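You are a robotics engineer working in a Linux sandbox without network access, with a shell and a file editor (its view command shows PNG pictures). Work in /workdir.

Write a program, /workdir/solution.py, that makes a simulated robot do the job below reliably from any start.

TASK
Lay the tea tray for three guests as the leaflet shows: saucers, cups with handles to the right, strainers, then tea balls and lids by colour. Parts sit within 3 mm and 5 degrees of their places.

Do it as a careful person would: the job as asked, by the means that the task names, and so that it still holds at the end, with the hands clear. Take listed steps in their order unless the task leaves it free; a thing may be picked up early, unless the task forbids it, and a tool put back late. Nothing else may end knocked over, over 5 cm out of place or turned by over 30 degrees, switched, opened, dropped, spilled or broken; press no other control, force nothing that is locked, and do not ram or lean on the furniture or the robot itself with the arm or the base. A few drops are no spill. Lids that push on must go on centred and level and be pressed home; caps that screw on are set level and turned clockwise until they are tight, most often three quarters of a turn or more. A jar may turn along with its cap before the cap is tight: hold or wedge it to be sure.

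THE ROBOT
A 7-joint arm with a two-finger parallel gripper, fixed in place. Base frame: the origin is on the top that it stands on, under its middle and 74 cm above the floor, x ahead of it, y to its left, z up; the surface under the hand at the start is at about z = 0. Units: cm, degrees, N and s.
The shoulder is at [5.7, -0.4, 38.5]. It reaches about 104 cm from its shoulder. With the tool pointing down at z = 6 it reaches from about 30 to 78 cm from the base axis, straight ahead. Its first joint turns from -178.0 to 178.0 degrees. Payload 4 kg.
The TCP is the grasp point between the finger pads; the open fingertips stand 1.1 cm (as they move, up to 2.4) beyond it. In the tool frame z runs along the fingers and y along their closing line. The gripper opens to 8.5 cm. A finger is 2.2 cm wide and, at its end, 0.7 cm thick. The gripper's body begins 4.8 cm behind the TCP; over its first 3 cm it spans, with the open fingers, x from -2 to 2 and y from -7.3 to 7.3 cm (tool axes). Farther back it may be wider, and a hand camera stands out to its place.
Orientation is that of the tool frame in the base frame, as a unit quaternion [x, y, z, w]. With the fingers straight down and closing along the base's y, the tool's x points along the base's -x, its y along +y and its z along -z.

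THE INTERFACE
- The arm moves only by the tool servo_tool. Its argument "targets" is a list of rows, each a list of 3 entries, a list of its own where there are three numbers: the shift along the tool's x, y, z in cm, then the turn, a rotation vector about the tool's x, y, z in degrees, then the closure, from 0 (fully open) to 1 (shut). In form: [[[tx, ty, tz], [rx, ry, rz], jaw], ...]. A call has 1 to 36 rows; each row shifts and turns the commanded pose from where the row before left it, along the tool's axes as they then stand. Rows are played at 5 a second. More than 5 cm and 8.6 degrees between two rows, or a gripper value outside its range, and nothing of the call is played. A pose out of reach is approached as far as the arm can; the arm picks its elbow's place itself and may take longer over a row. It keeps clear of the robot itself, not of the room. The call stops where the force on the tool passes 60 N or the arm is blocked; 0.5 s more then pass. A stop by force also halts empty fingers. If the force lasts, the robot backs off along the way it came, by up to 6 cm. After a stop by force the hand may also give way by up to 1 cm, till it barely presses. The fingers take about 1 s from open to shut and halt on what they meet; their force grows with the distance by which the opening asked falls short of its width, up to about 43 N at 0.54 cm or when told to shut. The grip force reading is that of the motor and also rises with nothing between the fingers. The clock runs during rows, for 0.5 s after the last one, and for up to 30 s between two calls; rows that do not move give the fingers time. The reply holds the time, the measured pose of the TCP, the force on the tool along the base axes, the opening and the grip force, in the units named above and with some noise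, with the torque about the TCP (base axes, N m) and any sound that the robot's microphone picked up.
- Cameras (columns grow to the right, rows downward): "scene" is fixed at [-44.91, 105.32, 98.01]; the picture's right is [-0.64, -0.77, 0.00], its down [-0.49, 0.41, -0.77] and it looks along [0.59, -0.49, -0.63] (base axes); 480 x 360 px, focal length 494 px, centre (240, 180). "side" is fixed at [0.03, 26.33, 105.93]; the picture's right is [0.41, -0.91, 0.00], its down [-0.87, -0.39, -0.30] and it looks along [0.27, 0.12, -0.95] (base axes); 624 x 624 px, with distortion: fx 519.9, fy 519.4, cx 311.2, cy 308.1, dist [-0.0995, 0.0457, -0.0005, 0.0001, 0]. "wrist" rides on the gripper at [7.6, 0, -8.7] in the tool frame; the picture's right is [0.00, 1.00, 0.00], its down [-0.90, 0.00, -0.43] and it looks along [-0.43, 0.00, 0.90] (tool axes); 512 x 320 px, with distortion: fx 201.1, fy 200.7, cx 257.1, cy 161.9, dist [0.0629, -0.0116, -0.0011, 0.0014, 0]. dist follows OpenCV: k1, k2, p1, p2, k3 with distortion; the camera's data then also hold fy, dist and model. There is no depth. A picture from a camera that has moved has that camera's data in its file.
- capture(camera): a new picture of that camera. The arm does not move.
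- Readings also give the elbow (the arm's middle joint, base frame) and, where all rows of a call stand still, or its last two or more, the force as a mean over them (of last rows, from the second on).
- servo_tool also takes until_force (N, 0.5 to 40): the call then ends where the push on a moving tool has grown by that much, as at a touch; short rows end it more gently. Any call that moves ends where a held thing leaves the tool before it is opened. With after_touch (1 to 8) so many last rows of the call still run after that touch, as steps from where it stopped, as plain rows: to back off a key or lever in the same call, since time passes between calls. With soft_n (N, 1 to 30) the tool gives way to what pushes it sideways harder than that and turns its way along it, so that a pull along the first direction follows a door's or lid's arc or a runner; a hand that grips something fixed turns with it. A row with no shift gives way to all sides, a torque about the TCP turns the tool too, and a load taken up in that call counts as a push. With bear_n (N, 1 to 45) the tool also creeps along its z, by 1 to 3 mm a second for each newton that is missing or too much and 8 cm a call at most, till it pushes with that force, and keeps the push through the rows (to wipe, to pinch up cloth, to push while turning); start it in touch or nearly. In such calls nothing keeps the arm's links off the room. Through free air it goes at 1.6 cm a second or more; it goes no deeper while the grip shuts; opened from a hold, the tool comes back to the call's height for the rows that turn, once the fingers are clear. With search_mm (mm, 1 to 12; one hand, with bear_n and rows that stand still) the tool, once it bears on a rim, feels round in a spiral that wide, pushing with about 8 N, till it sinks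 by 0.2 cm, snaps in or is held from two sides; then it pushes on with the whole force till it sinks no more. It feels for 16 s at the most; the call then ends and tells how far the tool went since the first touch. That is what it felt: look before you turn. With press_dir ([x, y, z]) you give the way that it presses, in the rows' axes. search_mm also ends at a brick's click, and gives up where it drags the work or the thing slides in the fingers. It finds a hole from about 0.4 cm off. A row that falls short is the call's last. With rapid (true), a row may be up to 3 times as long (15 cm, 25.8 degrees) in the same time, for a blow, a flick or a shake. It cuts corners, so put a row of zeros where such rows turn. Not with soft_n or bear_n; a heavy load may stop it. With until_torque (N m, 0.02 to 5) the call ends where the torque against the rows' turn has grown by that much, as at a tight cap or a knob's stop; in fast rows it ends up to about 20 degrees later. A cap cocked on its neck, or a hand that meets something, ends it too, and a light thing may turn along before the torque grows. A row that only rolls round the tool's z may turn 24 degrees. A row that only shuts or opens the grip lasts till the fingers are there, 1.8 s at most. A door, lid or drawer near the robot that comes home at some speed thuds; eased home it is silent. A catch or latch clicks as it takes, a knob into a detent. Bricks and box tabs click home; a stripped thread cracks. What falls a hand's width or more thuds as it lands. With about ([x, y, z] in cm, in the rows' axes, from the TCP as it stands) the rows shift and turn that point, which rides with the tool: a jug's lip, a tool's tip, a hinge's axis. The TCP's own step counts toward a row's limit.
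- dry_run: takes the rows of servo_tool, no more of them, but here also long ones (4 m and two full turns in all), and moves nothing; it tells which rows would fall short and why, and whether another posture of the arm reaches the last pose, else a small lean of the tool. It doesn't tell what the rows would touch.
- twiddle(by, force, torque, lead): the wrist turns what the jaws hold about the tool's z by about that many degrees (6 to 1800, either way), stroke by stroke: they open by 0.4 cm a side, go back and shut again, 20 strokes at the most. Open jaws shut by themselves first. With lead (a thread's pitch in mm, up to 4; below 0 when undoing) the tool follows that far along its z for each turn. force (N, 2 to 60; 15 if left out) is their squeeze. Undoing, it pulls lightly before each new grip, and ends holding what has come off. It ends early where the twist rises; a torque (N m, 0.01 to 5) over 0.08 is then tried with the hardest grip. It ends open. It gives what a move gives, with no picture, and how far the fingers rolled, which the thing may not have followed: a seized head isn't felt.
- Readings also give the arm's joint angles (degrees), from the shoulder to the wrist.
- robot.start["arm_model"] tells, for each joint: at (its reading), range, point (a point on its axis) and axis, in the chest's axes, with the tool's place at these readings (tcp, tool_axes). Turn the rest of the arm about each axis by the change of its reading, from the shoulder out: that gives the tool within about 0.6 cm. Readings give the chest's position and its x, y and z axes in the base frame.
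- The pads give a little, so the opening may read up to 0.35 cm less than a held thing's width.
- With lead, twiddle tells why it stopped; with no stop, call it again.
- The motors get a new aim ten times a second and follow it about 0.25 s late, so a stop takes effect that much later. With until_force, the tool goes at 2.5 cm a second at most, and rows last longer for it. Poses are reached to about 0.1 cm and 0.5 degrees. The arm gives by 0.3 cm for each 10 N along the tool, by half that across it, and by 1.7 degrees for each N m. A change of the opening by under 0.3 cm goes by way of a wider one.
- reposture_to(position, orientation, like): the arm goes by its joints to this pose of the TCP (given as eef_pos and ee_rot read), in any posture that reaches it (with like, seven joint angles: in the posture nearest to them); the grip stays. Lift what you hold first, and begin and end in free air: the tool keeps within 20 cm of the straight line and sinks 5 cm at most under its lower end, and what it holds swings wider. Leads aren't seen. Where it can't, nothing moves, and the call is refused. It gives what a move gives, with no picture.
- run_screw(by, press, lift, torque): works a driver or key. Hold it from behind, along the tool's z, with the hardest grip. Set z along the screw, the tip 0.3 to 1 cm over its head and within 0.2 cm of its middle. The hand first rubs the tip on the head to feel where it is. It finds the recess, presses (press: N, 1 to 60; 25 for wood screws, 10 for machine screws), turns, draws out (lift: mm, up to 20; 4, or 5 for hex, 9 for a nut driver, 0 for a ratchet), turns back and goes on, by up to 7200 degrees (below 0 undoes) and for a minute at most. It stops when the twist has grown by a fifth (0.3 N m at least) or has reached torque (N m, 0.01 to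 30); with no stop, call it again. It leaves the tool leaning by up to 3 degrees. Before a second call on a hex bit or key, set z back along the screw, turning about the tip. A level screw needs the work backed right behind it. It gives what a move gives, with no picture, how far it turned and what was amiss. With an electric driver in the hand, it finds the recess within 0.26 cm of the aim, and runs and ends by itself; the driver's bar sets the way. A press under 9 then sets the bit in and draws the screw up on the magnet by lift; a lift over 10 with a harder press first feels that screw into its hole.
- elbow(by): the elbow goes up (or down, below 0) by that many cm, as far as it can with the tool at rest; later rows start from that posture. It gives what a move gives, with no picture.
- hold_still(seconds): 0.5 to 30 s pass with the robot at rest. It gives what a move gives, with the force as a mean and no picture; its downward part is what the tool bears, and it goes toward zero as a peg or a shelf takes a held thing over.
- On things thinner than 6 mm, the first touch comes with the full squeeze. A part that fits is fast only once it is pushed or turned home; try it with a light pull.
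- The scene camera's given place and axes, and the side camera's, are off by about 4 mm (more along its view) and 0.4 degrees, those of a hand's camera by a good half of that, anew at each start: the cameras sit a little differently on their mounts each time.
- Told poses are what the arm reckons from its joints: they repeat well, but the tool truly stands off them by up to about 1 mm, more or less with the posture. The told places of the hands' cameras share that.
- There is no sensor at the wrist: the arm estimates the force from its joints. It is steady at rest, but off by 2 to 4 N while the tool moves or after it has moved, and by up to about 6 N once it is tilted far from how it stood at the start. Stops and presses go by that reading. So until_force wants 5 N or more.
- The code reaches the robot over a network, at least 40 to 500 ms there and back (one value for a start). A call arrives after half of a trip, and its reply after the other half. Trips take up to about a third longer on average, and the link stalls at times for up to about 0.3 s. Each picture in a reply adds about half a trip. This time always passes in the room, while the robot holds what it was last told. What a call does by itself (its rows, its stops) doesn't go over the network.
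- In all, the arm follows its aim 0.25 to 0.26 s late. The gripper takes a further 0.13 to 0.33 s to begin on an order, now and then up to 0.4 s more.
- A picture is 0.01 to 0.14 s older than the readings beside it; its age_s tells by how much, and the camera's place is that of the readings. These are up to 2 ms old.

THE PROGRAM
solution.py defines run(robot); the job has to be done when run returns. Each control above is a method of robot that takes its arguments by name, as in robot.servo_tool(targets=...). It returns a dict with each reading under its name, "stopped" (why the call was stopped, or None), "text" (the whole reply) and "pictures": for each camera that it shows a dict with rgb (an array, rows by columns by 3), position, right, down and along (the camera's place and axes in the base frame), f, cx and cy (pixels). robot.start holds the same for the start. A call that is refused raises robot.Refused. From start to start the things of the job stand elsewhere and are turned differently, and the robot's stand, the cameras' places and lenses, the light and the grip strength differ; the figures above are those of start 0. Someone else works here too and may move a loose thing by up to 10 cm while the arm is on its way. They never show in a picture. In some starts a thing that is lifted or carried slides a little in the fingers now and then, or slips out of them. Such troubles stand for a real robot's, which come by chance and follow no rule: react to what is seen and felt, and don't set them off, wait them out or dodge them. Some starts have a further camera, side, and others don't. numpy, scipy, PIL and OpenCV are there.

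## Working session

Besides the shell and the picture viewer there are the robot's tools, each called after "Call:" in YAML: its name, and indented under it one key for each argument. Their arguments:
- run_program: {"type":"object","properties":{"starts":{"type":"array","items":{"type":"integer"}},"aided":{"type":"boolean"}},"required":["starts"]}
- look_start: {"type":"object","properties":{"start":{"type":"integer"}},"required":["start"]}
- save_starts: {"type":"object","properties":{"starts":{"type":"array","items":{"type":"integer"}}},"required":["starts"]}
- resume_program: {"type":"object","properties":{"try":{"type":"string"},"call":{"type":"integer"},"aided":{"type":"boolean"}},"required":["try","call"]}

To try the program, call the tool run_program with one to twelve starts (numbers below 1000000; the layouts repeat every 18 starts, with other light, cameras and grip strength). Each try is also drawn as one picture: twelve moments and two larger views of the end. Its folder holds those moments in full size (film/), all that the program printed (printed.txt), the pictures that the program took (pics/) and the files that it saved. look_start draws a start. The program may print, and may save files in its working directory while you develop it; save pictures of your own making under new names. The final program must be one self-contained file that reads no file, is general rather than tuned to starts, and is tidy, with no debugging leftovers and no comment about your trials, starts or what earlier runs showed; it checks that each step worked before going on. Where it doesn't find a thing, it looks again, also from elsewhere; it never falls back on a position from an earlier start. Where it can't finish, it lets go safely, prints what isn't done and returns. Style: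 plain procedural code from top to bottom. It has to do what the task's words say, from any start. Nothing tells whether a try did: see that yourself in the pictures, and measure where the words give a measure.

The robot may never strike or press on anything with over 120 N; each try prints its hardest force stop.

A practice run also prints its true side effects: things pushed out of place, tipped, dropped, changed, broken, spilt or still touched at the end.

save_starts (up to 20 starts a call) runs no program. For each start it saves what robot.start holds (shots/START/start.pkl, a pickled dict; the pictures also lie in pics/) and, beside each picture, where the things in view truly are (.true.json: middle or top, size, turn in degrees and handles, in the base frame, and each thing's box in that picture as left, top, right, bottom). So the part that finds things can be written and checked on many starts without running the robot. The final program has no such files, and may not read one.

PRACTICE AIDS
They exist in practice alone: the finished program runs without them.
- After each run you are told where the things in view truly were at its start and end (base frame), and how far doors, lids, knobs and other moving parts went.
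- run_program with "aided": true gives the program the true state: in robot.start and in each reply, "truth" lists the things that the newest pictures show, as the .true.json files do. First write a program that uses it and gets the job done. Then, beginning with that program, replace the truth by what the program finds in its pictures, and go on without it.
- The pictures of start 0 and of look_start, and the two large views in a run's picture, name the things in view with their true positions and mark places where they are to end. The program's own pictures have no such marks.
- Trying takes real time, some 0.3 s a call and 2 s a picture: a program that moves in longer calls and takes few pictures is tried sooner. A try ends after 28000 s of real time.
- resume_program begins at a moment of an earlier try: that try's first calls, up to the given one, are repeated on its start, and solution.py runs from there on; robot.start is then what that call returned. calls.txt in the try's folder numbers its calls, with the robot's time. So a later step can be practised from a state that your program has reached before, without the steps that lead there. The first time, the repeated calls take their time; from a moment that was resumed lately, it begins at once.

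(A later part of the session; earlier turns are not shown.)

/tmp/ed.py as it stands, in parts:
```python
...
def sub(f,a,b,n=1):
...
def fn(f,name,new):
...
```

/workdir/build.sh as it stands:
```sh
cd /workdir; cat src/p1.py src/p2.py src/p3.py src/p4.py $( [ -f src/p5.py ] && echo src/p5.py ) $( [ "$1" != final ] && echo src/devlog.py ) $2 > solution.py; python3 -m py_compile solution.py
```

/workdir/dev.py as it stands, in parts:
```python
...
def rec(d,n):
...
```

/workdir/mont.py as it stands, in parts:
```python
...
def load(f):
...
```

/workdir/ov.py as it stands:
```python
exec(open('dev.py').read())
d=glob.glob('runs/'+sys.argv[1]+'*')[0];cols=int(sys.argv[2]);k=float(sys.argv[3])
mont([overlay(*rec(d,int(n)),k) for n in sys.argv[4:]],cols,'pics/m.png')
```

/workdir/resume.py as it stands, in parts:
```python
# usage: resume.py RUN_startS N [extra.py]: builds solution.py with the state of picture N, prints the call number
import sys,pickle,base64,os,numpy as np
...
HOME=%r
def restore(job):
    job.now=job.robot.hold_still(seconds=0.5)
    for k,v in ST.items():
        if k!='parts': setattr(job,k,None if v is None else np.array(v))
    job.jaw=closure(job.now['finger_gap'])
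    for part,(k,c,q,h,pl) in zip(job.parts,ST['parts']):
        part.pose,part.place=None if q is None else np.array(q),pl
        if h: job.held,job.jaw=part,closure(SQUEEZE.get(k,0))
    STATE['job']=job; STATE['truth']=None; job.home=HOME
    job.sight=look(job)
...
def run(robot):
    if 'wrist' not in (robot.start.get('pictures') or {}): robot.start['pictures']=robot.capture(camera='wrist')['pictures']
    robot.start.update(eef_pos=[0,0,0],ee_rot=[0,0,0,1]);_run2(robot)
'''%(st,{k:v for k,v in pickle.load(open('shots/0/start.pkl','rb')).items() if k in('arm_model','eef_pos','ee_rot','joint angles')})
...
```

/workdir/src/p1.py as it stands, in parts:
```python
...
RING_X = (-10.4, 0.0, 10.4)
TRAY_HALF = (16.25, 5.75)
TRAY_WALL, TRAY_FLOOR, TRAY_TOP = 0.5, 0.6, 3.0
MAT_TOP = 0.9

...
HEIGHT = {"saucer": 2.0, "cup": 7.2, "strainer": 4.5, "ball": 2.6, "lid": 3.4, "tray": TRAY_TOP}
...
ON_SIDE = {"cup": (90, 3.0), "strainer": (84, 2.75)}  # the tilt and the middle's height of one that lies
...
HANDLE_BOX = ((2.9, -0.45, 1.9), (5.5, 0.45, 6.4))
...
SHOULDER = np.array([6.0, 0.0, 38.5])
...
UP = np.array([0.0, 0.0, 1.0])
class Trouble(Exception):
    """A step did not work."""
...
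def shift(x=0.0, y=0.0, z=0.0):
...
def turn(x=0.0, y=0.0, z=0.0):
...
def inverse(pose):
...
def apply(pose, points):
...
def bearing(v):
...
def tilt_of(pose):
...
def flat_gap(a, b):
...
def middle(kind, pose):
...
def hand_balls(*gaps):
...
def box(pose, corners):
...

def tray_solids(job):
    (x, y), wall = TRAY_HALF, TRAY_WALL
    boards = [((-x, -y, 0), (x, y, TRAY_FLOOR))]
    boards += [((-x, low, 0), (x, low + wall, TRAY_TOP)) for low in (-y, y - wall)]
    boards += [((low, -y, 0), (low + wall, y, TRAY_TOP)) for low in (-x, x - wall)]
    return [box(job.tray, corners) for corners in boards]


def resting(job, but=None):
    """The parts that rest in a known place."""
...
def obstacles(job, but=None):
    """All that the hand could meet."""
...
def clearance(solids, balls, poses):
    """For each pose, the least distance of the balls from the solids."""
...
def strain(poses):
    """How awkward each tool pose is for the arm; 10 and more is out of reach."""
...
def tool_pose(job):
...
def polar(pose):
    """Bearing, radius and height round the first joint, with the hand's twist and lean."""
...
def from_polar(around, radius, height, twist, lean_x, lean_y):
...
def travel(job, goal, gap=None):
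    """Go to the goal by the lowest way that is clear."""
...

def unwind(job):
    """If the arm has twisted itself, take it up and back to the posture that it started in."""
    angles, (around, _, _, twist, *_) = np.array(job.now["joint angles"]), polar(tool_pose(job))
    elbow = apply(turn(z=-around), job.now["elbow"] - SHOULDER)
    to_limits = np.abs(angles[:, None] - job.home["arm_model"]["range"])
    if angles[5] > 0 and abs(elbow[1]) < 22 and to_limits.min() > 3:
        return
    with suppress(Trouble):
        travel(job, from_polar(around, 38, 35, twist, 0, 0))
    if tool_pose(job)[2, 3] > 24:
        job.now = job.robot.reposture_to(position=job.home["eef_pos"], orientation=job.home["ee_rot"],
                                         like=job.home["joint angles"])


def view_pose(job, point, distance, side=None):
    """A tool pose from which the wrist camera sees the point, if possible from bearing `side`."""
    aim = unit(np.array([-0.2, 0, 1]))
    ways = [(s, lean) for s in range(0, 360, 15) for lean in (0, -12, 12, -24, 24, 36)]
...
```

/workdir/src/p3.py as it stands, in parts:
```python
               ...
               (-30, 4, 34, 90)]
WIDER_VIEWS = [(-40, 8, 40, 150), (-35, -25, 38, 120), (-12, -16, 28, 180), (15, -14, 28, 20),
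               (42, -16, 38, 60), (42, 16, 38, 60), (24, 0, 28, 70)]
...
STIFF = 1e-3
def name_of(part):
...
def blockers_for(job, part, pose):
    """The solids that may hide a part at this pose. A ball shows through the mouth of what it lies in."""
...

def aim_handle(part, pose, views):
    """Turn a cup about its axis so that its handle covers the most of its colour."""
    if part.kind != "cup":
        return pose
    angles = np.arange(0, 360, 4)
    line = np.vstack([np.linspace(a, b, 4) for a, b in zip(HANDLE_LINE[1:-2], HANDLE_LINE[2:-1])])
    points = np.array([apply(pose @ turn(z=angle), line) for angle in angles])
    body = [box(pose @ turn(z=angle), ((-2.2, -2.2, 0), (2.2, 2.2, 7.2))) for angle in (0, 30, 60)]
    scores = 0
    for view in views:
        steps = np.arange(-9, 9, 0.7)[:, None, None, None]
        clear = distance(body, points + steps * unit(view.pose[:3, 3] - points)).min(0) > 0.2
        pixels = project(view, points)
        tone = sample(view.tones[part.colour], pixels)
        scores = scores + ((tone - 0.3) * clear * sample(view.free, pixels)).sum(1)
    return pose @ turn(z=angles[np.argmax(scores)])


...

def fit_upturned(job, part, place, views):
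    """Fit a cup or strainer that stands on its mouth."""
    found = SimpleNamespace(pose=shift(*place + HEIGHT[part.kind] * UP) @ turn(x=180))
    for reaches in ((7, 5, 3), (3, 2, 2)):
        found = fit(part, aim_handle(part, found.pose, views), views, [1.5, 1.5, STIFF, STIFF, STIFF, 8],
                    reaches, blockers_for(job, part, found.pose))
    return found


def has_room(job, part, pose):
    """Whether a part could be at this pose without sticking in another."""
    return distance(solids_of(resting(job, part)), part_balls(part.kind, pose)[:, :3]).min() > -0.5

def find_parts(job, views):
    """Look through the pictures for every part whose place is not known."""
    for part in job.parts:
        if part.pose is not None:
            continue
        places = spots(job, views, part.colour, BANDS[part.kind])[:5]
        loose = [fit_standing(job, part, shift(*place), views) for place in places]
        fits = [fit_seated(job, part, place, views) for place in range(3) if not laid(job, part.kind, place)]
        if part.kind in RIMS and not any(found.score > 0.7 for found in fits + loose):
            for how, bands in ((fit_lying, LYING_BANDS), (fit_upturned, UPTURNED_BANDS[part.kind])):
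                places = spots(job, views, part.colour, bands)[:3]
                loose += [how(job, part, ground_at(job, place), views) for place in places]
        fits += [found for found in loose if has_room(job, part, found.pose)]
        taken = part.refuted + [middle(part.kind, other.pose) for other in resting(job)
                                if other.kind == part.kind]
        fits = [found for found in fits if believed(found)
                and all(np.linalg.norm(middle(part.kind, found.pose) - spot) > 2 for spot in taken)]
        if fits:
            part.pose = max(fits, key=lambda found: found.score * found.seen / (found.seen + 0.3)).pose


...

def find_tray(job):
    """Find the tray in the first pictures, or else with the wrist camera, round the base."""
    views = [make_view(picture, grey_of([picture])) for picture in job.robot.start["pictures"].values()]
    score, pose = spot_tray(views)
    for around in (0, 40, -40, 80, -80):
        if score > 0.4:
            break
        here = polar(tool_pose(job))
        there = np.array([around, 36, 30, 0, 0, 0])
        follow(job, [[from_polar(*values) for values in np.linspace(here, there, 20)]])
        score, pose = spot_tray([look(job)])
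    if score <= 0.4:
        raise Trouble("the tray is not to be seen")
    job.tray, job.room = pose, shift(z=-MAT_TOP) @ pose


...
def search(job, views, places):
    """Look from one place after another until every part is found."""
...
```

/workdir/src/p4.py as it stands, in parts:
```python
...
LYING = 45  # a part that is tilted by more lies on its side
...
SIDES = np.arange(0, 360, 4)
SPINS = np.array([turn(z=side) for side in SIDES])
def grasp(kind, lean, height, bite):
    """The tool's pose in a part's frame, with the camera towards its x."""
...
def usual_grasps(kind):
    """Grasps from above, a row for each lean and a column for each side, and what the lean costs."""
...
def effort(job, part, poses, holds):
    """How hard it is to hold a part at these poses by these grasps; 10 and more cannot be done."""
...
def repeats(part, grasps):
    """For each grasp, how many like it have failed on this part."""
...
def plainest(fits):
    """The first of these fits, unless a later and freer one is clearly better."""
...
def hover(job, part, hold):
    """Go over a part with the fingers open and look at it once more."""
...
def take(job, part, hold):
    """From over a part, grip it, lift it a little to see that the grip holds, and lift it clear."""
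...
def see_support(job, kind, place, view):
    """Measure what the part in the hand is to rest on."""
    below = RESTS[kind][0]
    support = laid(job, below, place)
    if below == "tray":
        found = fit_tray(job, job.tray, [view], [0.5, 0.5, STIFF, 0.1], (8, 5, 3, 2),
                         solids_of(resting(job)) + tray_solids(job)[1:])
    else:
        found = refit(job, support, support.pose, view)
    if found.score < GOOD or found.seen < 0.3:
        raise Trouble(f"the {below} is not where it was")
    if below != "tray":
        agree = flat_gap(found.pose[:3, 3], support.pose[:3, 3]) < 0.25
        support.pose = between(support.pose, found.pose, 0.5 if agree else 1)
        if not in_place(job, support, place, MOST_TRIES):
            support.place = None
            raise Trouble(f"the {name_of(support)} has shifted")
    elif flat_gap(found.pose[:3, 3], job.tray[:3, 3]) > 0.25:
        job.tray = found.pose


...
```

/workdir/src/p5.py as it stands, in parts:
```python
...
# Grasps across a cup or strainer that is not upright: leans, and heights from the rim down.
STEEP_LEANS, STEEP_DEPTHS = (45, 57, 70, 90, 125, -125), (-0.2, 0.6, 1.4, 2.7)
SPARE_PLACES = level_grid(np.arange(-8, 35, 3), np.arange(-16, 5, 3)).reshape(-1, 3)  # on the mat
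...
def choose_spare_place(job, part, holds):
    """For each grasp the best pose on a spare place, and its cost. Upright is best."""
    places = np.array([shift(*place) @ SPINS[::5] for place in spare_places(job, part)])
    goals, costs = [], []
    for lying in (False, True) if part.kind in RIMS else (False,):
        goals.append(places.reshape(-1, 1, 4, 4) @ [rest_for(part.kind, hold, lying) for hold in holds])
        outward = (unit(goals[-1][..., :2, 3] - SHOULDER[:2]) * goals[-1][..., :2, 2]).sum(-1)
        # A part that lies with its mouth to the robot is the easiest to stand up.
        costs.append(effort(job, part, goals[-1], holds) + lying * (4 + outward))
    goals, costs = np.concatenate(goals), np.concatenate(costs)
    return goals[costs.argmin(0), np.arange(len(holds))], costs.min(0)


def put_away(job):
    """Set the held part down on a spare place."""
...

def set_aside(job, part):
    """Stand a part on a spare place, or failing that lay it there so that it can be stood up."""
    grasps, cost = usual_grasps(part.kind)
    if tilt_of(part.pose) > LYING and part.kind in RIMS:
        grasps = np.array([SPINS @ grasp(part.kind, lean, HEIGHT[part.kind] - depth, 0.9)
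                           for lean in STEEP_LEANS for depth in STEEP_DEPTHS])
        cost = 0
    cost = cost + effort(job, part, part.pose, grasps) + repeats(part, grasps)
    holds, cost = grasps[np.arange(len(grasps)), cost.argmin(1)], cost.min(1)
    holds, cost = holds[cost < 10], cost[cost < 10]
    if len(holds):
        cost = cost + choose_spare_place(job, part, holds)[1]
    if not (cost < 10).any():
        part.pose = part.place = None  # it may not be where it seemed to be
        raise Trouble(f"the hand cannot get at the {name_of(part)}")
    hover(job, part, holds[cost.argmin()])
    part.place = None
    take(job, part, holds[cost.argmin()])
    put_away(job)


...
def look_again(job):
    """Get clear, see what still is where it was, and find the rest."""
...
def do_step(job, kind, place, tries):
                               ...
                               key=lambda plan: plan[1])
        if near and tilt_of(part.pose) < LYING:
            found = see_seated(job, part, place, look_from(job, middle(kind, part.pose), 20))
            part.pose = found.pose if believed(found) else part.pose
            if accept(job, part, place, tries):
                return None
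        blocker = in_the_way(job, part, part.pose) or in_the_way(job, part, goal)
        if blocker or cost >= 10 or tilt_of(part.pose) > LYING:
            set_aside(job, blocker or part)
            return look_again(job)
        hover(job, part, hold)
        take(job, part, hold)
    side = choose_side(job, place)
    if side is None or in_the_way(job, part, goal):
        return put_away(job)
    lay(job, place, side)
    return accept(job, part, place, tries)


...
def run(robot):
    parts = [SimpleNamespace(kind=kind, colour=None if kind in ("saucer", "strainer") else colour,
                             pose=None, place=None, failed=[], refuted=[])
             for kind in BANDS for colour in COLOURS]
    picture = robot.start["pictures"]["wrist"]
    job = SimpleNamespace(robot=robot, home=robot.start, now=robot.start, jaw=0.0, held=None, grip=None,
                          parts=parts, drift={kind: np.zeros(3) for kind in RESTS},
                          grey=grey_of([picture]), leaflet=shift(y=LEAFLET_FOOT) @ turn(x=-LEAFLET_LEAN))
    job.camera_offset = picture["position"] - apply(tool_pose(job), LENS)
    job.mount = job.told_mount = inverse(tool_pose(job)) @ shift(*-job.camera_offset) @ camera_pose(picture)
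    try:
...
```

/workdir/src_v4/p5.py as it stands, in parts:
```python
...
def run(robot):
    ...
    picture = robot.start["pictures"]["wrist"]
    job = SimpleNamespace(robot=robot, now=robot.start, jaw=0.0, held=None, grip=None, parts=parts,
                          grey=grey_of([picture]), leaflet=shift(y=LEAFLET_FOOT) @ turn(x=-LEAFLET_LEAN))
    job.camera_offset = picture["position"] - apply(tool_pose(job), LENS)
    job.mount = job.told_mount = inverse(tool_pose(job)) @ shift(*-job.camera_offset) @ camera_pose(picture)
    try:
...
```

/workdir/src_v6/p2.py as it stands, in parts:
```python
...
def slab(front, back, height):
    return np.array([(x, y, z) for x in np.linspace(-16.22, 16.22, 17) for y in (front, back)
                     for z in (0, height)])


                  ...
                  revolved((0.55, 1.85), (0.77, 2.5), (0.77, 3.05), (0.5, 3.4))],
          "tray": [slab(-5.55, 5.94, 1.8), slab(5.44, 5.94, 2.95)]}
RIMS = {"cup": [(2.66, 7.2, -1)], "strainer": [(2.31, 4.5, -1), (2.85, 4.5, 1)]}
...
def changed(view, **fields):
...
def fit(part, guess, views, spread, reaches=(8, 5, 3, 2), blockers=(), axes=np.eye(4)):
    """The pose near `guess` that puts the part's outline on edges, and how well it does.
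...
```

```bash
cd /workdir && cat > t58.py <<'EOF'
exec(open('dev.py').read())
M=pickle.load(open('shots/0/start.pkl','rb'))['arm_model']
def fk(q):
    T=np.eye(4);pts=[]
    for at,p,a,x in zip(M['at'],M['point'],M['axis'],q):
        pts.append(apply(T,p));T=T@shift(*p)@turn(*np.array(a)*(x-at))@shift(*-np.array(p))
    return np.array(pts+[apply(T,M['tcp'])])+[0,0,38.49]
if __name__=='__main__':
    print(M['range'])
    for q in ([-49,29,-80,106,28,68,37],[-94,-59,-91,108,-61,81,-40],[-175,-81,-107,128,-88,118,144],[-132,-56,-69,105,-54,101,87]):
        P=fk(q);print(q,'elbow',P[3].round(),'wrist',P[5].round(),'tcp',P[7].round())
    for s in range(18):
        d=pickle.load(open(f'shots/{s}/start.pkl','rb'));print(s,np.round(d['joint angles']).astype(int),d['eef_pos'],d['elbow'])
    for d in sorted(glob.glob('runs/04[45]*')):
        R=[]
        for f in sorted(glob.glob(d+'/v*.pkl')):
            p=pickle.load(open(f,'rb'));P=fk(p['joints']);w=P[5]-SHOULDER;e=apply(turn(z=-bearing(w)),P[3]-SHOULDER)
            R.append([e[1],P[3][2],*p['joints']])
        R=np.array(R);print(d[5:],'side',R[:,0].min().round(),R[:,0].max().round(),'elbow z',R[:,1].min().round(),'min',R[:,2:].min(0).astype(int),'max',R[:,2:].max(0).astype(int))
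EOF
python3 t58.py
```

```text
[[-175.0, 175.0], [-126.0, 126.0], [-175.0, 175.0], [2.0, 145.0], [-175.0, 175.0], [-117.0, 117.0], [-175.0, 175.0]]
[-49, 29, -80, 106, 28, 68, 37] elbow [ 18. -16.  76.] wrist [41.  4. 66.] tcp [41.  6. 35.]
[-94, -59, -91, 108, -61, 81, -40] elbow [ 7. 36. 60.] wrist [37. 27. 54.] tcp [36. 27. 23.]
[-175, -81, -107, 128, -88, 118, 144] elbow [47.  5. 44.] wrist [ 32. -20.  34.] tcp [42.  0. 13.]
[-132, -56, -69, 105, -54, 101, 87] elbow [29. 27. 62.] wrist [42. -2. 65.] tcp [42.  0. 35.]
0 [-40  15 -66 112  16  63 148] [36.78, 7.96, 34.1] [13.28, -7.51, 79.29]
1 [ 50  22  -7 102   3  56 121] [29.45, 34.44, 29.17] [16.39, 11.7, 77.49]
2 [   1   30   35   99  -20   58 -138] [47.54, -17.44, 26.9] [27.31, -0.39, 74.79]
3 [-21  45 -55  91  40  65 137] [53.68, 8.39, 24.85] [33.02, -11.5, 68.7]
4 [-19  11 -52 111  10  62 143] [34.84, 14.06, 34.18] [13.09, -3.29, 79.82]
5 [ 78  30 -10  85   6  66  90] [10.17, 49.24, 30.97] [10.8, 20.6, 74.89]
6 [88 37  3 78 -2 65 95] [9.31, 53.49, 27.91] [7.49, 25.09, 72.19]
7 [ -9  19 -45 102  15  65 140] [40.38, 16.03, 34.37] [19.01, -2.89, 78.41]
8 [  18   22   51  102  -19   65 -142] [44.55, -12.76, 32.8] [21.91, 4.42, 77.21]
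9 [ 44  33  -8  84   5  62 127] [39.25, 38.34, 28.23] [23.01, 15.61, 73.7]
10 [ 37  36  -8  86   6  58 133] [43.7, 34.4, 25.16] [25.89, 14.42, 72.61]
11 [ 16  20 -25  99   9  63 136] [39.7, 23.23, 33.17] [19.79, 3.3, 78.11]
12 [ 76  22  -4  91   2  68 100] [14.72, 43.62, 34.77] [10.39, 14.79, 77.6]
13 [ 94  23 -15  95   7  63  70] [-4.82, 42.44, 31.89] [5.61, 16.39, 77.19]
14 [ 58  29  -7  96   4  55 113] [27.07, 40.88, 26.1] [17.5, 17.09, 75.21]
15 [ 50  34  -9  88   6  58 119] [33.61, 41.45, 26.0] [21.31, 17.7, 73.51]
16 [ 34  25 -10  95   5  60 134] [39.63, 29.88, 30.11] [21.11, 9.67, 76.51]
17 [89 30 -8 86  4 64 83] [2.62, 48.71, 30.54] [6.89, 20.72, 75.11]
044_start100 side -13.0 17.0 elbow z 44.0 min [ -46   10  -46   24  -44    0 -107] max [112  82  69 137  49  84  77]
044_start101 side -11.0 19.0 elbow z 44.0 min [-47  12 -18  26 -59 -46 -92] max [ 98  81  69 141 110  84 120]
044_start102 side -9.0 17.0 elbow z 44.0 min [-34  10 -44  23 -45  -1 -95] max [ 78  82  69 141  28  82  81]
044_start103 side -11.0 10.0 elbow z 45.0 min [  12   10  -36   22  -16   -1 -107] max [ 92  81  26 141  32  91  75]
044_start104 side -31.0 16.0 elbow z 27.0 min [-111   10  -76   39  -44   -7 -129] max [ 83 106  68 141  71  86  80]
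044_start105 side -9.0 18.0 elbow z 43.0 min [-42  10 -49  21 -52   2 -95] max [ 83  83  74 141  46  79  62]
044_start106 side -11.0 17.0 elbow z 43.0 min [-23  10 -44  20 -46   0 -92] max [ 84  83  72 140  33  78  62]
044_start107 side -5.0 18.0 elbow z 45.0 min [ 13  12 -14  23 -46  -2 -96] max [ 99  80  69 142  16  91  66]
044_start108 side -7.0 18.0 elbow z 46.0 min [ -6  12 -17  24 -45  -3 -95] max [ 99  80  69 142   5  90  55]
044_start109 side -2.0 17.0 elbow z 46.0 min [  3  11  -4  23 -43  -3 -86] max [121  80  67 139   7  91  46]
044_start110 side -24.0 21.0 elbow z 41.0 min [-131   12  -42   32  -75  -18  -93] max [ 62  86  77 142  18  81 175]
044_start111 side -6.0 17.0 elbow z 44.0 min [  0  12 -18  23 -43  -3 -98] max [ 99  82  67 141  19  90  45]
045_start112 side -31.0 15.0 elbow z 29.0 min [ -87   10  -78   27  -51   -1 -130] max [104 104  62 142 104  72  74]
045_start113 side -13.0 11.0 elbow z 45.0 min [  19   10  -43   22  -36   -2 -109] max [103  80  49 142  52  91 109]
045_start114 side 6.0 29.0 elbow z 23.0 min [-175 -110 -154   19 -104   15  -60] max [-54 -14 -76 138 -18 117 149]
045_start115 side -20.0 22.0 elbow z 45.0 min [ -47   14  -79   23  -55   -2 -124] max [ 99  80  80 141  77  90 103]
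045_start116 side -6.0 14.0 elbow z 50.0 min [ -48   11  -20   37  -63  -10 -116] max [ 70  74  49 142  15  80  97]
045_start117 side -12.0 22.0 elbow z 39.0 min [   4    4  -46   20  -36    1 -100] max [134  88  57 139  29  91  80]
```

Call:
save_starts:
  starts: [114,200,201,202,203,204,205,206,207,208,209,210,211,212,213,214,215,216,217,218]

```text
shots/114: start.pkl, pics/000_scene.true.json, pics/000_wrist.true.json, pics/000_side.true.json
shots/200: start.pkl, pics/000_scene.true.json, pics/000_wrist.true.json, pics/000_side.true.json
shots/201: start.pkl, pics/000_scene.true.json, pics/000_wrist.true.json, pics/000_side.true.json
shots/202: start.pkl, pics/000_scene.true.json, pics/000_wrist.true.json, pics/000_side.true.json
shots/203: start.pkl, pics/000_scene.true.json, pics/000_wrist.true.json, pics/000_side.true.json
shots/204: start.pkl, pics/000_scene.true.json, pics/000_wrist.true.json, pics/000_side.true.json
shots/205: start.pkl, pics/000_scene.true.json, pics/000_wrist.true.json, pics/000_side.true.json
shots/206: start.pkl, pics/000_scene.true.json, pics/000_wrist.true.json, pics/000_side.true.json
shots/207: start.pkl, pics/000_scene.true.json, pics/000_wrist.true.json, pics/000_side.true.json
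shots/208: start.pkl, pics/000_scene.true.json, pics/000_wrist.true.json, pics/000_side.true.json
shots/209: start.pkl, pics/000_scene.true.json, pics/000_wrist.true.json, pics/000_side.true.json
shots/210: start.pkl, pics/000_scene.true.json, pics/000_wrist.true.json, pics/000_side.true.json
shots/211: start.pkl, pics/000_scene.true.json, pics/000_wrist.true.json, pics/000_side.true.json
shots/212: start.pkl, pics/000_scene.true.json, pics/000_wrist.true.json, pics/000_side.true.json
shots/213: start.pkl, pics/000_scene.true.json, pics/000_wrist.true.json, pics/000_side.true.json
shots/214: start.pkl, pics/000_scene.true.json, pics/000_wrist.true.json, pics/000_side.true.json
shots/215: start.pkl, pics/000_scene.true.json, pics/000_wrist.true.json, pics/000_side.true.json
shots/216: start.pkl, pics/000_scene.true.json, pics/000_wrist.true.json, pics/000_side.true.json
shots/217: start.pkl, pics/000_scene.true.json, pics/000_wrist.true.json, pics/000_side.true.json
shots/218: start.pkl, pics/000_scene.true.json, pics/000_wrist.true.json, pics/000_side.true.json
```

```bash
cd /workdir && python3 - <<'EOF'
import pickle,numpy as np,json,glob
for s in [114]+list(range(200,219)):
    d=pickle.load(open(f'shots/{s}/start.pkl','rb'))
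    T=[t for f in glob.glob(f'shots/{s}/pics/*.true.json') for t in (lambda j:j if isinstance(j,list) else j.get('things',[]))(json.load(open(f))) if 'tray' in t['name']]
    print(s,s%18,np.round(d['joint angles']).astype(int),d['eef_pos'],list(d['pictures']),T[0]['centre'] if T else None,T[0]['yaw'] if T else None)
for s in range(100,118):
    p=pickle.load(open(glob.glob(f'runs/04[45]_start{s}/v000.pkl')[0],'rb'));print(s,np.round(p['joints']).astype(int),end=' ')
EOF
```

```text
114 6 [-137  -54 -100   89  -53   82 -140] [54.16, 4.46, 27.1] ['scene', 'wrist', 'side'] [37.8, 30.0, 2.4] -90.0
200 2 [ 14  26 -26  86  12  71 138] [45.5, 24.32, 35.3] ['scene', 'wrist', 'side'] [55.0, 1.6, 2.4] -135.0
201 3 [ 37  24 -10  95   4  61 132] [37.75, 30.85, 30.86] ['scene', 'wrist', 'side'] [37.8, 40.0, 2.4] -90.0
202 4 [97 23 -6 89  3 68 76] [-3.42, 44.52, 34.45] ['scene', 'wrist', 'side'] [35.6, 42.4, 2.4] -89.0
203 5 [ 93  25 -18  92   9  64  66] [-6.65, 43.14, 32.12] ['scene', 'wrist', 'side'] [37.8, 40.0, 2.4] -90.0
204 6 [ 71  33  -8  90   5  57 100] [17.97, 47.71, 25.6] ['scene', 'wrist', 'side'] [37.8, 30.0, 2.4] -90.0
205 7 [ 77  35   2  80  -1  66 105] [18.86, 50.97, 29.27] ['scene', 'wrist', 'side'] [37.8, 40.0, 2.4] -90.0
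206 8 [  23   36   52   89  -29   70 -145] [53.86, -7.25, 30.49] ['scene', 'wrist', 'side'] [55.0, 1.6, 2.4] -135.0
207 9 [ 21  21 -20 101   8  59 137] [39.43, 23.64, 30.59] ['scene', 'wrist', 'side'] [37.8, 40.0, 2.4] -90.0
208 10 [ 60  32  -7  86   4  62 112] [27.98, 45.11, 28.43] ['scene', 'wrist', 'side'] [37.8, 35.0, 2.4] -90.0
209 11 [ -5  38 -40  92  27  60 137] [50.86, 16.32, 25.9] ['scene', 'wrist', 'side'] [37.8, 40.0, 2.4] -90.0
210 12 [-17  31 -47 106  27  54 138] [44.77, 10.66, 25.95] ['scene', 'wrist', 'side'] [37.8, 35.0, 2.4] -90.0
211 13 [ 62  26  -7  97   4  58 109] [23.14, 41.05, 28.78] ['scene', 'wrist', 'side'] [37.8, 40.0, 2.4] -90.0
212 14 [ 61  36  -7  85   4  60 111] [27.69, 46.72, 25.95] ['scene', 'wrist', 'side'] [37.8, 30.0, 2.4] -90.0
213 15 [  46   51   80   92  -51   81 -141] [54.21, 4.1, 28.03] ['scene', 'wrist', 'side'] [37.8, 30.0, 2.4] -90.0
214 16 [ 88  23  -9 101   4  57  81] [2.21, 42.17, 29.08] ['scene', 'wrist', 'side'] [37.8, 30.0, 2.4] -90.0
215 17 [ 83  29 -10  94   6  57  85] [6.07, 46.3, 27.5] ['scene', 'wrist', 'side'] [37.8, 40.0, 2.4] -90.0
216 0 [ 70  23  -7  95   3  62 102] [17.13, 42.65, 31.73] ['scene', 'wrist', 'side'] [37.8, 40.0, 2.4] -90.0
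217 1 [-17  27 -45 112  24  51 140] [41.89, 10.2, 25.6] ['scene', 'wrist', 'side'] [37.8, 40.0, 2.4] -90.0
218 2 [-27  43 -61  87  39  73 141] [54.06, 5.82, 29.87] ['scene', 'wrist', 'side'] [55.0, 1.6, 2.4] -135.0
100 [ 76  31  36 102 -22  54 -31] 101 [ 81  36  39  95 -26  58 -33] 102 [ 76  31  36 102 -22  54 -32] 103 [ 49  34 -10  92   7  55 -62] 104 [ 71  27  33 109 -19  50 -29] 105 [ 78  27  42 111 -23  51 -25] 106 [ 76  27  39 110 -22  51 -26] 107 [ 80  37  39  92 -26  60 -33] 108 [ 80  37  39  94 -26  59 -33] 109 [ 79  35  36  95 -23  58 -36] 110 [ 38  37  50  99 -33  60 -21] 111 [ 80  35  36  94 -24  58 -36] 112 [ 79  34  28  94 -18  57 -45] 113 [ 64  33  14  93  -9  55 -48] 114 [-104  -30 -136  107  -26   53  -20] 115 [ 88  41  54  95 -36  63 -23] 116 [ 11  30   6  98  -4  52 -48] 117 [ 70  34  23  93 -15  56 -42] 
```

```bash
cd /workdir && cat > /tmp/e3.py <<'EOF'
exec(open('/tmp/ed.py').read())
fn('src/p1.py','unwind','''
def unwind(job):
    """If the arm is twisted, take it up and into its plain posture, with the elbow on top."""
    angles, (around, _, _, twist, *_) = np.array(job.now["joint angles"]), polar(tool_pose(job))
    elbow = apply(turn(z=-around), job.now["elbow"] - SHOULDER)
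    if min(angles[1], angles[5]) > 0 and abs(elbow[1]) < 22 and np.abs(angles - job.limits).min() > 3:
        return
    around, twist = np.clip(around, -20, 85), np.clip(twist, -120, 120)
    clear = from_polar(around, 30, 31, twist, 0, 0)
    with suppress(Trouble):
        travel(job, clear)
    with suppress(job.robot.Refused):
        if tool_pose(job)[2, 3] > 24:
            job.now = job.robot.reposture_to(
                position=clear[:3, 3].tolist(), orientation=Rotation.from_matrix(clear[:3, :3]).as_quat().tolist(),
                like=[float(around), 5, 0, 115, 0, 60, float(twist)])
''')
sub('src/p5.py','robot=robot, home=robot.start, now=robot.start, jaw=0.0, held=None, grip=None,\n                          parts=parts,','robot=robot, now=robot.start, jaw=0.0, held=None, grip=None, parts=parts,\n                          limits=np.transpose(robot.start["arm_model"]["range"]),\n                         ')
sub('src/p3.py','''    find_tray(job)
    views =''','''    find_tray(job)
    unwind(job)
    views =''')
sub('resume.py',"; job.home=HOME","")
sub('resume.py',"robot.start.update(eef_pos=[0,0,0],ee_rot=[0,0,0,1])","robot.start.update(eef_pos=[0,0,0],ee_rot=[0,0,0,1],arm_model=HOME['arm_model'])")
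# tray walls
sub('src/p1.py','''TRAY_HALF = (16.25, 5.75)
TRAY_WALL, TRAY_FLOOR, TRAY_TOP = 0.5, 0.6, 3.0
''','''TRAY_SIDE, TRAY_FRONT, TRAY_BACK, TRAY_WALL = 16.22, -5.55, 5.94, 0.55
TRAY_FLOOR, TRAY_RIM, TRAY_TOP = 0.6, 1.8, 2.95  # only the back wall goes to the top
TRAY_HALF = (16.25, 5.75)
''')
fn('src/p1.py','tray_solids','''
def tray_solids(job):
    x, front, back, wall, rim = TRAY_SIDE, TRAY_FRONT, TRAY_BACK, TRAY_WALL, TRAY_RIM + 0.15
    boards = [((-x, front, 0), (x, back, TRAY_FLOOR)), ((-x, back - wall, 0), (x, back, TRAY_TOP)),
              ((-x, front, 0), (x, front + wall, rim))]
    boards += [((left, front, 0), (left + wall, back, rim)) for left in (-x, x - wall)]
    return [box(job.tray, corners) for corners in boards]
''')
sub('src/p2.py','np.linspace(-16.22, 16.22, 17)','np.linspace(-TRAY_SIDE, TRAY_SIDE, 17)')
sub('src/p2.py','[slab(-5.55, 5.94, 1.8), slab(5.44, 5.94, 2.95)]','[slab(TRAY_FRONT, TRAY_BACK, TRAY_RIM), slab(TRAY_BACK - TRAY_WALL, TRAY_BACK, TRAY_TOP)]')
# finding
sub('src/p3.py','WIDER_VIEWS = [(-40, 8, 40, 150), ','WIDER_VIEWS = [(42, 4, 30, 180), (-40, 8, 40, 150), ')
fn('src/p3.py','fit_upturned','''
def fit_upturned(job, part, place, views):
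    """Fit a cup or strainer that stands on its mouth, level or aslant."""
    fits = []
    for sink, tilt in (STIFF, STIFF), (0.7, 12):
        found = SimpleNamespace(pose=shift(*place + HEIGHT[part.kind] * UP) @ turn(x=180))
        for reaches in ((7, 5, 3), (3, 2, 2)):
            found = fit(part, aim_handle(part, found.pose, views), views, [1.5, 1.5, sink, tilt, tilt, 8],
                        reaches, blockers_for(job, part, found.pose))
        fits.append(found)
    return plainest(fits)
''')
pl=re.search(r'^def plainest\(.*?(?=^def )',open('src/p4.py').read(),re.S|re.M).group(0)
sub('src/p4.py',pl,'')
sub('src/p3.py','def aim_handle(',pl+'def aim_handle(')
sub('src/p3.py','''        fits += [found for found in loose if has_room(job, part, found.pose)]
''','''        if part.kind == "strainer":  # with no colour of its own, it half fits many other things
            loose = [found for found in loose if found.score > 0.66 and found.seen > 0.9]
        fits += [found for found in loose if has_room(job, part, found.pose)]
''')
# digging out
fn('src/p5.py','set_aside','''
def aside_grasp(job, part):
    """The best grasp for taking a part to a spare place, or None."""
    grasps, cost = usual_grasps(part.kind)
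    if tilt_of(part.pose) > LYING and part.kind in RIMS:
        grasps = np.array([SPINS @ grasp(part.kind, lean, HEIGHT[part.kind] - depth, 0.9)
                           for lean in STEEP_LEANS for depth in STEEP_DEPTHS])
        cost = 0
    cost = cost + effort(job, part, part.pose, grasps) + repeats(part, grasps)
    holds, cost = grasps[np.arange(len(grasps)), cost.argmin(1)], cost.min(1)
    holds, cost = holds[cost < 10], cost[cost < 10]
    if len(holds):
        cost = cost + choose_spare_place(job, part, holds)[1]
    return holds[cost.argmin()] if (cost < 10).any() else None


def set_aside(job, part):
    """Stand a part on a spare place, or failing that lay it there so that it can be stood up."""
    hold = aside_grasp(job, part)
    if hold is None:
        part.pose = part.place = None  # it may not be where it seemed to be
        raise Trouble(f"the hand cannot get at the {name_of(part)}")
    hover(job, part, hold)
    part.place = None
    take(job, part, hold)
    put_away(job)


def hemming(job, part):
    """The fewest neighbours that have to go, in that order, for the hand to get at a part."""
    spot = middle(part.kind, part.pose)
    near = [other for other in resting(job, part) if flat_gap(other.pose[:3, 3], spot) < 12]
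    stacks = [[]] + [sorted((other for other in near if flat_gap(other.pose[:3, 3], base.pose[:3, 3]) < 2
                             and other.pose[2, 3] >= base.pose[2, 3]), key=lambda other: -other.pose[2, 3])
                     for base in near]
    for stack in sorted(stacks, key=len):
        rest = [other for other in job.parts if not any(other is gone for gone in stack)]
        if aside_grasp(changed(job, parts=rest), part) is not None:
            return [other for other in stack if other.kind != "ball" or len(stack) == 1]
    return []


def dig_out(job, part):
    """Set a part aside, and before it the neighbours that hem it in. A ball stays in its strainer."""
    for other in hemming(job, part) + [part]:
        set_aside(job, other)
    look_again(job)
''')
sub('src/p5.py','''            set_aside(job, blocker or part)
            return look_again(job)
''','''            return dig_out(job, blocker or part)
''')
EOF
python3 /tmp/e3.py && sh build.sh dev && grep -n "SimpleNamespace(robot" -A4 src/p5.py; grep -n "TRAY_HALF" src/p*.py
```

```text
251:    job = SimpleNamespace(robot=robot, now=robot.start, jaw=0.0, held=None, grip=None, parts=parts,
252-                          limits=np.transpose(robot.start["arm_model"]["range"]),
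253-                          drift={kind: np.zeros(3) for kind in RESTS},
254-                          grey=grey_of([picture]), leaflet=shift(y=LEAFLET_FOOT) @ turn(x=-LEAFLET_LEAN))
255-    job.camera_offset = picture["position"] - apply(tool_pose(job), LENS)
src/p1.py:21:TRAY_HALF = (16.25, 5.75)
src/p3.py:51:    return (np.abs(apply(inverse(job.tray), point)[:2]) < TRAY_HALF).all()
src/p3.py:72:        over = (np.abs(apply(turn(z=-angle), patch)[..., :2]) - TRAY_HALF).max(-1)
```

```bash
cd /workdir && cat > t59.py <<'EOF'
exec(open('dev.py').read())
for d,n,kind,col in (('113',96,'ball','yellow'),('114',47,'cup','red'),('116',100,'strainer',None)):
    job,v=rec('runs/045_start'+d,n)
    part=[p for p in resting(job) if p.kind==kind and p.colour==col and p.place is None][-1]
    t=time.time();h=hemming(job,part);g=aside_grasp(job,part)
    print(d,part.pose[:3,3],round(tilt_of(part.pose)),[(name_of(p),p.place) for p in h],None if g is None else polar(part.pose@g).round(),round(time.time()-t,1))
for d,ns in (('117',(63,64)),('117',(73,74)),('113',(76,77)),('113',(60,61)),('113',(64,65)),('116',(53,54)),('116',(62,63)),('116',(64,65)),('116',(98,99))):
    R=[rec('runs/045_start'+d,n) for n in ns];job=R[-1][0];lost=[p for p in job.parts if p.pose is None]
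    t=time.time();find_parts(job,[v for _,v in R])
    print(d,ns,[(name_of(p),None if p.pose is None else (middle(p.kind,p.pose).round(1),round(tilt_of(p.pose)))) for p in lost],round(time.time()-t,1))
EOF
python3 t59.py
```

```text
113 [33.92 44.43  1.5 ] 0 [('strainer', 0), ('yellow cup', 0)] None 0.2
114 [31.53 33.94  4.46] 91 [] None 0.1
116 [ 32.26 -11.01   0.95] 0 [] [-23.  28.   7.  -1.   0.  -0.] 0.5
117 (63, 64) [('strainer', (array([23.8, 29.3,  4. ]), 161))] 1.6
117 (73, 74) [('strainer', None)] 1.8
113 (76, 77) [('strainer', None)] 1.6
113 (60, 61) [('strainer', None)] 1.2
113 (64, 65) [('strainer', None)] 1.9
116 (53, 54) [('strainer', None)] 1.3
116 (62, 63) [('strainer', None)] 1.9
116 (64, 65) [] 0.0
116 (98, 99) [('strainer', (array([48.2,  0.1,  3.7]), 13))] 0.3
```

```bash
cd /workdir && python3 ov.py 045_start114 2 1.5 45 46 && cat > t60.py <<'EOF'
exec(open('dev.py').read())
job,v=rec('runs/045_start114',47)
part=[p for p in resting(job) if p.kind=='cup' and p.colour=='red'][0]
print(apply(inverse(job.tray),[part.pose[:3,3],middle('cup',part.pose)]),(inverse(job.tray)@part.pose)[:3,:3])
for lean in STEEP_LEANS:
  for depth in STEEP_DEPTHS:
    g=SPINS@grasp('cup',lean,7.2-depth,0.9);c=effort(job,part,part.pose,g);k=c.argmin()
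    T=part.pose@g;room=clearance(obstacles(job,part),hand_balls(6,7.8),T);h=clearance([box(np.eye(4),HANDLE_BOX)],hand_balls(6,7.8),g);j=np.minimum(room,h).argmax()
    print(lean,depth,c[k].round(1),SIDES[k],'best room',room[j].round(2),h[j].round(2),SIDES[j],strain(T[j]).round(1))
EOF
python3 t60.py
```

```text
[[-3.96 -6.04  3.56]
 [-1.65 -8.8   3.51]] [[ 0.6   0.48  0.64]
 [ 0.51  0.39 -0.77]
 [-0.62  0.78 -0.01]]
45 -0.2 11.2 36 best room -0.02 0.47 296 [12.6]
45 0.6 11.2 36 best room 0.11 0.29 296 [12.5]
45 1.4 11.2 36 best room -0.08 0.06 304 [12.4]
45 2.7 11.2 36 best room 0.25 0.06 304 [12.3]
57 -0.2 11.1 216 best room 1.16 0.95 308 [12.1]
57 0.6 11.0 216 best room 0.88 0.99 316 [11.9]
57 1.4 10.9 216 best room 0.62 0.55 312 [11.9]
57 2.7 10.9 204 best room 0.25 0.11 304 [11.9]
70 -0.2 11.1 220 best room 1.4 1.16 312 [11.5]
70 0.6 11.1 220 best room 1.03 0.93 312 [11.4]
70 1.4 11.1 220 best room 0.69 0.87 316 [11.3]
70 2.7 11.1 212 best room 0.2 -0.01 300 [11.4]
90 -0.2 11.2 40 best room 1.04 0.89 312 [11.2]
90 0.6 11.2 40 best room 0.83 0.89 312 [11.3]
90 1.4 11.2 40 best room 0.78 0.69 308 [11.3]
90 2.7 11.2 40 best room 0.04 0.06 296 [11.3]
125 -0.2 10.7 12 best room 0.92 0.98 316 [11.2]
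125 0.6 10.7 8 best room 0.6 0.54 312 [11.2]
125 1.4 10.7 8 best room 0.39 0.54 312 [11.2]
125 2.7 10.7 4 best room -0.31 -0.13 300 [11.4]
-125 -0.2 10.0 108 best room -1.47 2.66 188 [10.1]
-125 0.6 10.0 108 best room -1.57 -0.44 72 [10.]
-125 1.4 10.0 108 best room -1.23 -0.32 76 [10.]
-125 2.7 10.0 108 best room -1.25 -0.43 84 [10.]
```

View /workdir/pics/m.png

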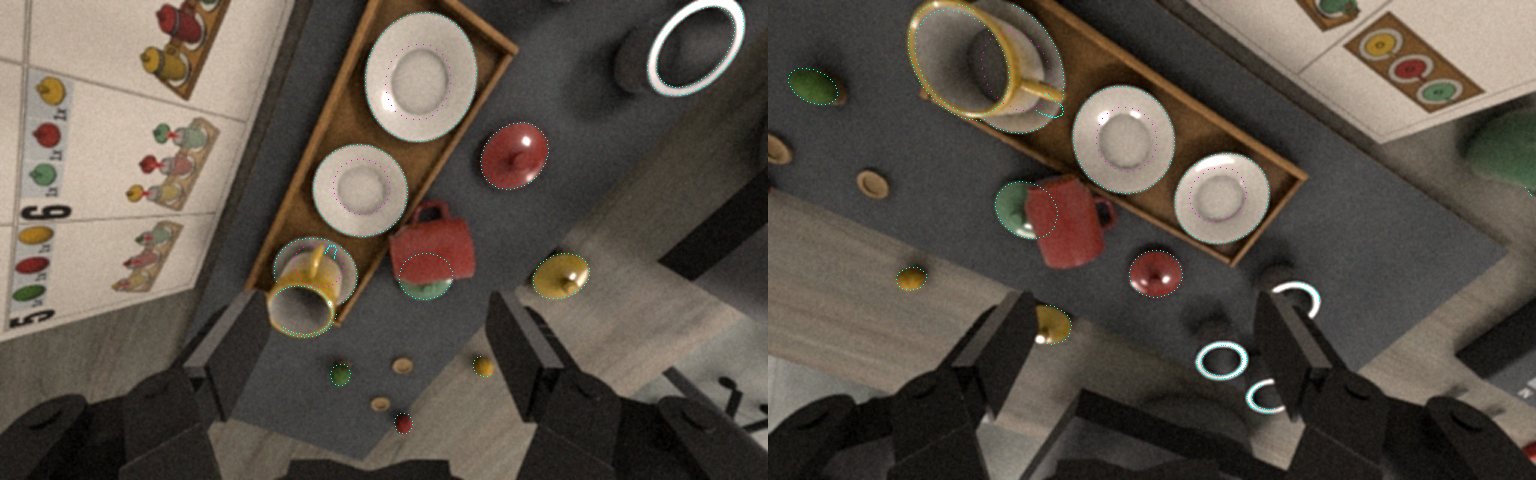

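```bash
cd /workdir && grep -h "spare\|HOVER" runs/041_start1/log.txt | head; cat > t61.py <<'EOF'
exec(open('dev.py').read())
job,v=rec('runs/045_start114',47)
for kind in ('strainer','cup'):
  part=[p for p in resting(job) if p.kind==kind][0];job2=changed(job,parts=[part])
  for pos in ([30,8],[36,3],[25,35],[28,55]):
    out=[]
    for h in range(0,360,30):
        tilt,height=ON_SIDE[kind]
        part.pose=shift(*pos,MAT_TOP+height)@turn(z=bearing(np.array(pos)-SHOULDER[:2])+h)@turn(y=tilt)@shift(z=-HEIGHT[kind]/2)@turn(z=180+60)
        g=aside_grasp(job2,part)
        if g is None: out.append(f'{h}:--');continue
        (goal,),(c,)=choose_spare_place(job2,part,g[None])
        out.append(f'{h}:{effort(job2,part,part.pose,g[None])[0]:.1f}+{c:.1f}{"L" if tilt_of(goal)>45 else ""}')
    print(kind,pos,' '.join(out))
EOF
python3 t61.py
```

```text
HOVER  strainer [25.8 27.7  5.4] polar [ 56.  34.   4. -77. -54. -12.] t 354.2 [ 17  31 -37 110  25  47  67]
  spare [40.87 10.33  3.4 ] tilt 84 cost [3.94] [ 18.  36.   4. -78.  40.   8.]
HOVER  strainer [40.9 10.3  3.4] polar [ 24.  35.   5.  95. -26.  -6.] t 408.9 [ -9  24 -27 118  17  42   1]
  spare [21.72 36.25  0.9 ] tilt 0 cost [0.06] [ 68.  39.   7. -52. -45. -35.]
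strainer [30, 8] 0:0.1+0.1 30:0.1+0.1 60:0.1+0.1 90:0.2+0.1 120:0.5+0.1 150:1.7+0.1 180:-- 210:1.7+0.1 240:0.5+0.1 270:0.2+0.1 300:0.1+0.1 330:0.1+0.1
strainer [36, 3] 0:0.1+0.1 30:0.1+0.1 60:0.1+0.1 90:0.2+0.1 120:0.5+0.1 150:1.2+0.1 180:-- 210:1.2+0.1 240:0.5+0.1 270:0.2+0.1 300:0.1+0.1 330:0.1+0.1
strainer [25, 35] 0:0.1+0.1 30:0.1+0.1 60:0.1+0.1 90:0.2+0.1 120:0.4+0.1 150:1.0+0.2 180:-- 210:1.0+0.1 240:0.4+0.1 270:0.2+0.1 300:0.1+0.1 330:0.1+0.1
strainer [28, 55] 0:0.1+0.1 30:0.1+0.1 60:0.1+0.1 90:0.2+0.1 120:0.4+0.1 150:0.9+0.1 180:3.4+0.1 210:0.9+0.1 240:0.4+0.1 270:0.2+0.1 300:0.1+0.1 330:0.1+0.1
cup [30, 8] 0:0.6+0.7 30:0.6+0.7 60:0.6+0.7 90:1.3+1.3 120:0.8+0.4 150:2.4+0.3 180:-- 210:3.8+2.6 240:1.5+1.1 270:0.4+0.2 300:0.4+0.4 330:0.6+0.7
cup [36, 3] 0:0.6+0.7 30:0.6+0.7 60:0.7+0.7 90:0.5+0.4 120:0.8+0.4 150:1.8+0.7 180:-- 210:3.5+2.5 240:0.7+0.4 270:0.5+0.2 300:0.4+0.4 330:0.6+0.7
cup [25, 35] 0:0.7+0.7 30:0.7+0.8 60:0.8+0.8 90:0.5+0.4 120:0.8+0.4 150:1.4+0.4 180:-- 210:2.4+1.5 240:0.5+0.2 270:0.4+0.2 300:0.4+0.4 330:0.9+0.9
cup [28, 55] 0:2.2+5.9L 30:2.2+2.0 60:1.5+1.3 90:0.7+0.6 120:0.9+0.4 150:1.4+0.4 180:-- 210:1.1+0.2 240:0.5+0.2 270:0.4+0.4 300:0.5+0.4 330:0.8+0.7
```

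```bash
cd /workdir && cat > /tmp/e4.py <<'EOF'
exec(open('/tmp/ed.py').read())
sub('src/p5.py','''        # A part that lies with its mouth to the robot is the easiest to stand up.
        costs.append(effort(job, part, goals[-1], holds) + lying * (4 + outward))
''','''        # A part that lies with its mouth to the robot is the hardest to stand up.
        costs.append(effort(job, part, goals[-1], holds) + lying * (5 - 3 * np.minimum(outward, 0)))
''')
sub('src/p5.py','(45, 57, 70, 90, 125, -125)','(45, 57, 70, 90, 125, -125, -90)')
EOF
python3 /tmp/e4.py; python3 t61.py; python3 t59.py | head -3; sh build.sh dev
```

```text
strainer [30, 8] 0:0.1+0.1 30:0.1+0.1 60:0.1+0.1 90:0.2+0.1 120:0.5+0.1 150:1.7+0.1 180:0.1+5.2L 210:1.7+0.1 240:0.5+0.1 270:0.2+0.1 300:0.1+0.1 330:0.1+0.1
strainer [36, 3] 0:0.1+0.1 30:0.1+0.1 60:0.1+0.1 90:0.2+0.1 120:0.5+0.1 150:1.2+0.1 180:0.1+5.2L 210:1.2+0.1 240:0.5+0.1 270:0.2+0.1 300:0.1+0.1 330:0.1+0.1
strainer [25, 35] 0:0.1+0.1 30:0.1+0.1 60:0.1+0.1 90:0.2+0.1 120:0.4+0.1 150:1.0+0.2 180:0.1+5.2L 210:1.0+0.1 240:0.4+0.1 270:0.2+0.1 300:0.1+0.1 330:0.1+0.1
strainer [28, 55] 0:0.1+0.1 30:0.1+0.1 60:0.1+0.1 90:0.2+0.1 120:0.4+0.1 150:0.9+0.1 180:3.4+0.1 210:0.9+0.1 240:0.4+0.1 270:0.2+0.1 300:0.1+0.1 330:0.1+0.1
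cup [30, 8] 0:0.6+0.7 30:0.6+0.7 60:0.6+0.7 90:1.3+1.3 120:0.8+0.4 150:2.4+0.3 180:2.2+7.3L 210:3.8+2.6 240:1.5+1.1 270:0.4+0.2 300:0.4+0.4 330:0.6+0.7
cup [36, 3] 0:0.6+0.7 30:0.6+0.7 60:0.7+0.7 90:0.5+0.4 120:0.8+0.4 150:1.8+0.7 180:2.2+7.3L 210:3.5+2.5 240:0.7+0.4 270:0.5+0.2 300:0.4+0.4 330:0.6+0.7
cup [25, 35] 0:0.7+0.7 30:0.7+0.8 60:0.8+0.8 90:0.5+0.4 120:0.8+0.4 150:1.4+0.4 180:2.2+7.3L 210:2.4+1.5 240:0.5+0.2 270:0.4+0.2 300:0.4+0.4 330:0.9+0.9
cup [28, 55] 0:2.2+7.2L 30:2.2+2.0 60:1.5+1.3 90:0.7+0.6 120:0.9+0.4 150:1.4+0.4 180:2.2+7.3L 210:1.1+0.2 240:0.5+0.2 270:0.4+0.4 300:0.5+0.4 330:0.8+0.7
113 [33.92 44.43  1.5 ] 0 [('strainer', 0), ('yellow cup', 0)] None 0.3
114 [31.53 33.94  4.46] 91 [] [ 56.  35.   5. -16.  -4.   0.] 0.3
116 [ 32.26 -11.01   0.95] 0 [] [-23.  28.   7.  -1.   0.  -0.] 0.7
```

```bash
cd /workdir && grep -n "\b10\b" src/p1.py src/p4.py src/p5.py | grep -v "(10,\|-10,\|/ 10\|, 10)\|= (0, 10"
```

```text
src/p1.py:18:RING_X = (-10.4, 0.0, 10.4)
src/p1.py:38:MAT_BOX = ((-41.3, -21.7, -1), (41.3, 10.7, MAT_TOP))
src/p1.py:41:             ((49.8, -3, 0), (150, 12, 5)), ((49.6, 4.5, 0), (61.5, 10.6, 15.4)),  # conference set
src/p1.py:45:STAND = [((-13, -13.5, 0), (12.5, 21.5, 10.3)), ((1, -5, 0), (11, 5, 44))]  # base frame
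src/p1.py:244:    """How awkward each tool pose is for the arm; 10 and more is out of reach."""
src/p1.py:252:    return 10 * out + 0.1 * edge + np.maximum(twist - 100, 0) / 60 + twist / 900
src/p1.py:374:        plans.append((arc[:, 2, 3].mean() + 3 * pull + detour / 8 - 10 * room, room, arc))
src/p1.py:414:    cost += 2 * np.maximum(3 - room, 0) + 10 * (room < 1)
src/p1.py:415:    if cost.min() >= 10:
src/p4.py:15:LEANS, SAUCER_LEANS = (-24, -12, 0, 12, 24), (0, 10, 20, 30, 37, 43)
src/p4.py:50:    """How hard it is to hold a part at these poses by these grasps; 10 and more cannot be done."""
src/p4.py:58:        fine = (cost < 10) & (room > -0.1)
src/p4.py:62:    cost += 1.5 * np.maximum(1.2 - room, 0) ** 2 + 0.05 * (3 - room) + 10 * (room <= -0.1)
src/p4.py:285:    return SIDES[cost.argmin()] if cost.min() < 10 else None
src/p5.py:44:    if cost >= 10:
src/p5.py:62:    holds, cost = holds[cost < 10], cost[cost < 10]
src/p5.py:65:    return holds[cost.argmin()] if (cost < 10).any() else None
src/p5.py:171:        if blocker or cost >= 10 or tilt_of(part.pose) > LYING:
```

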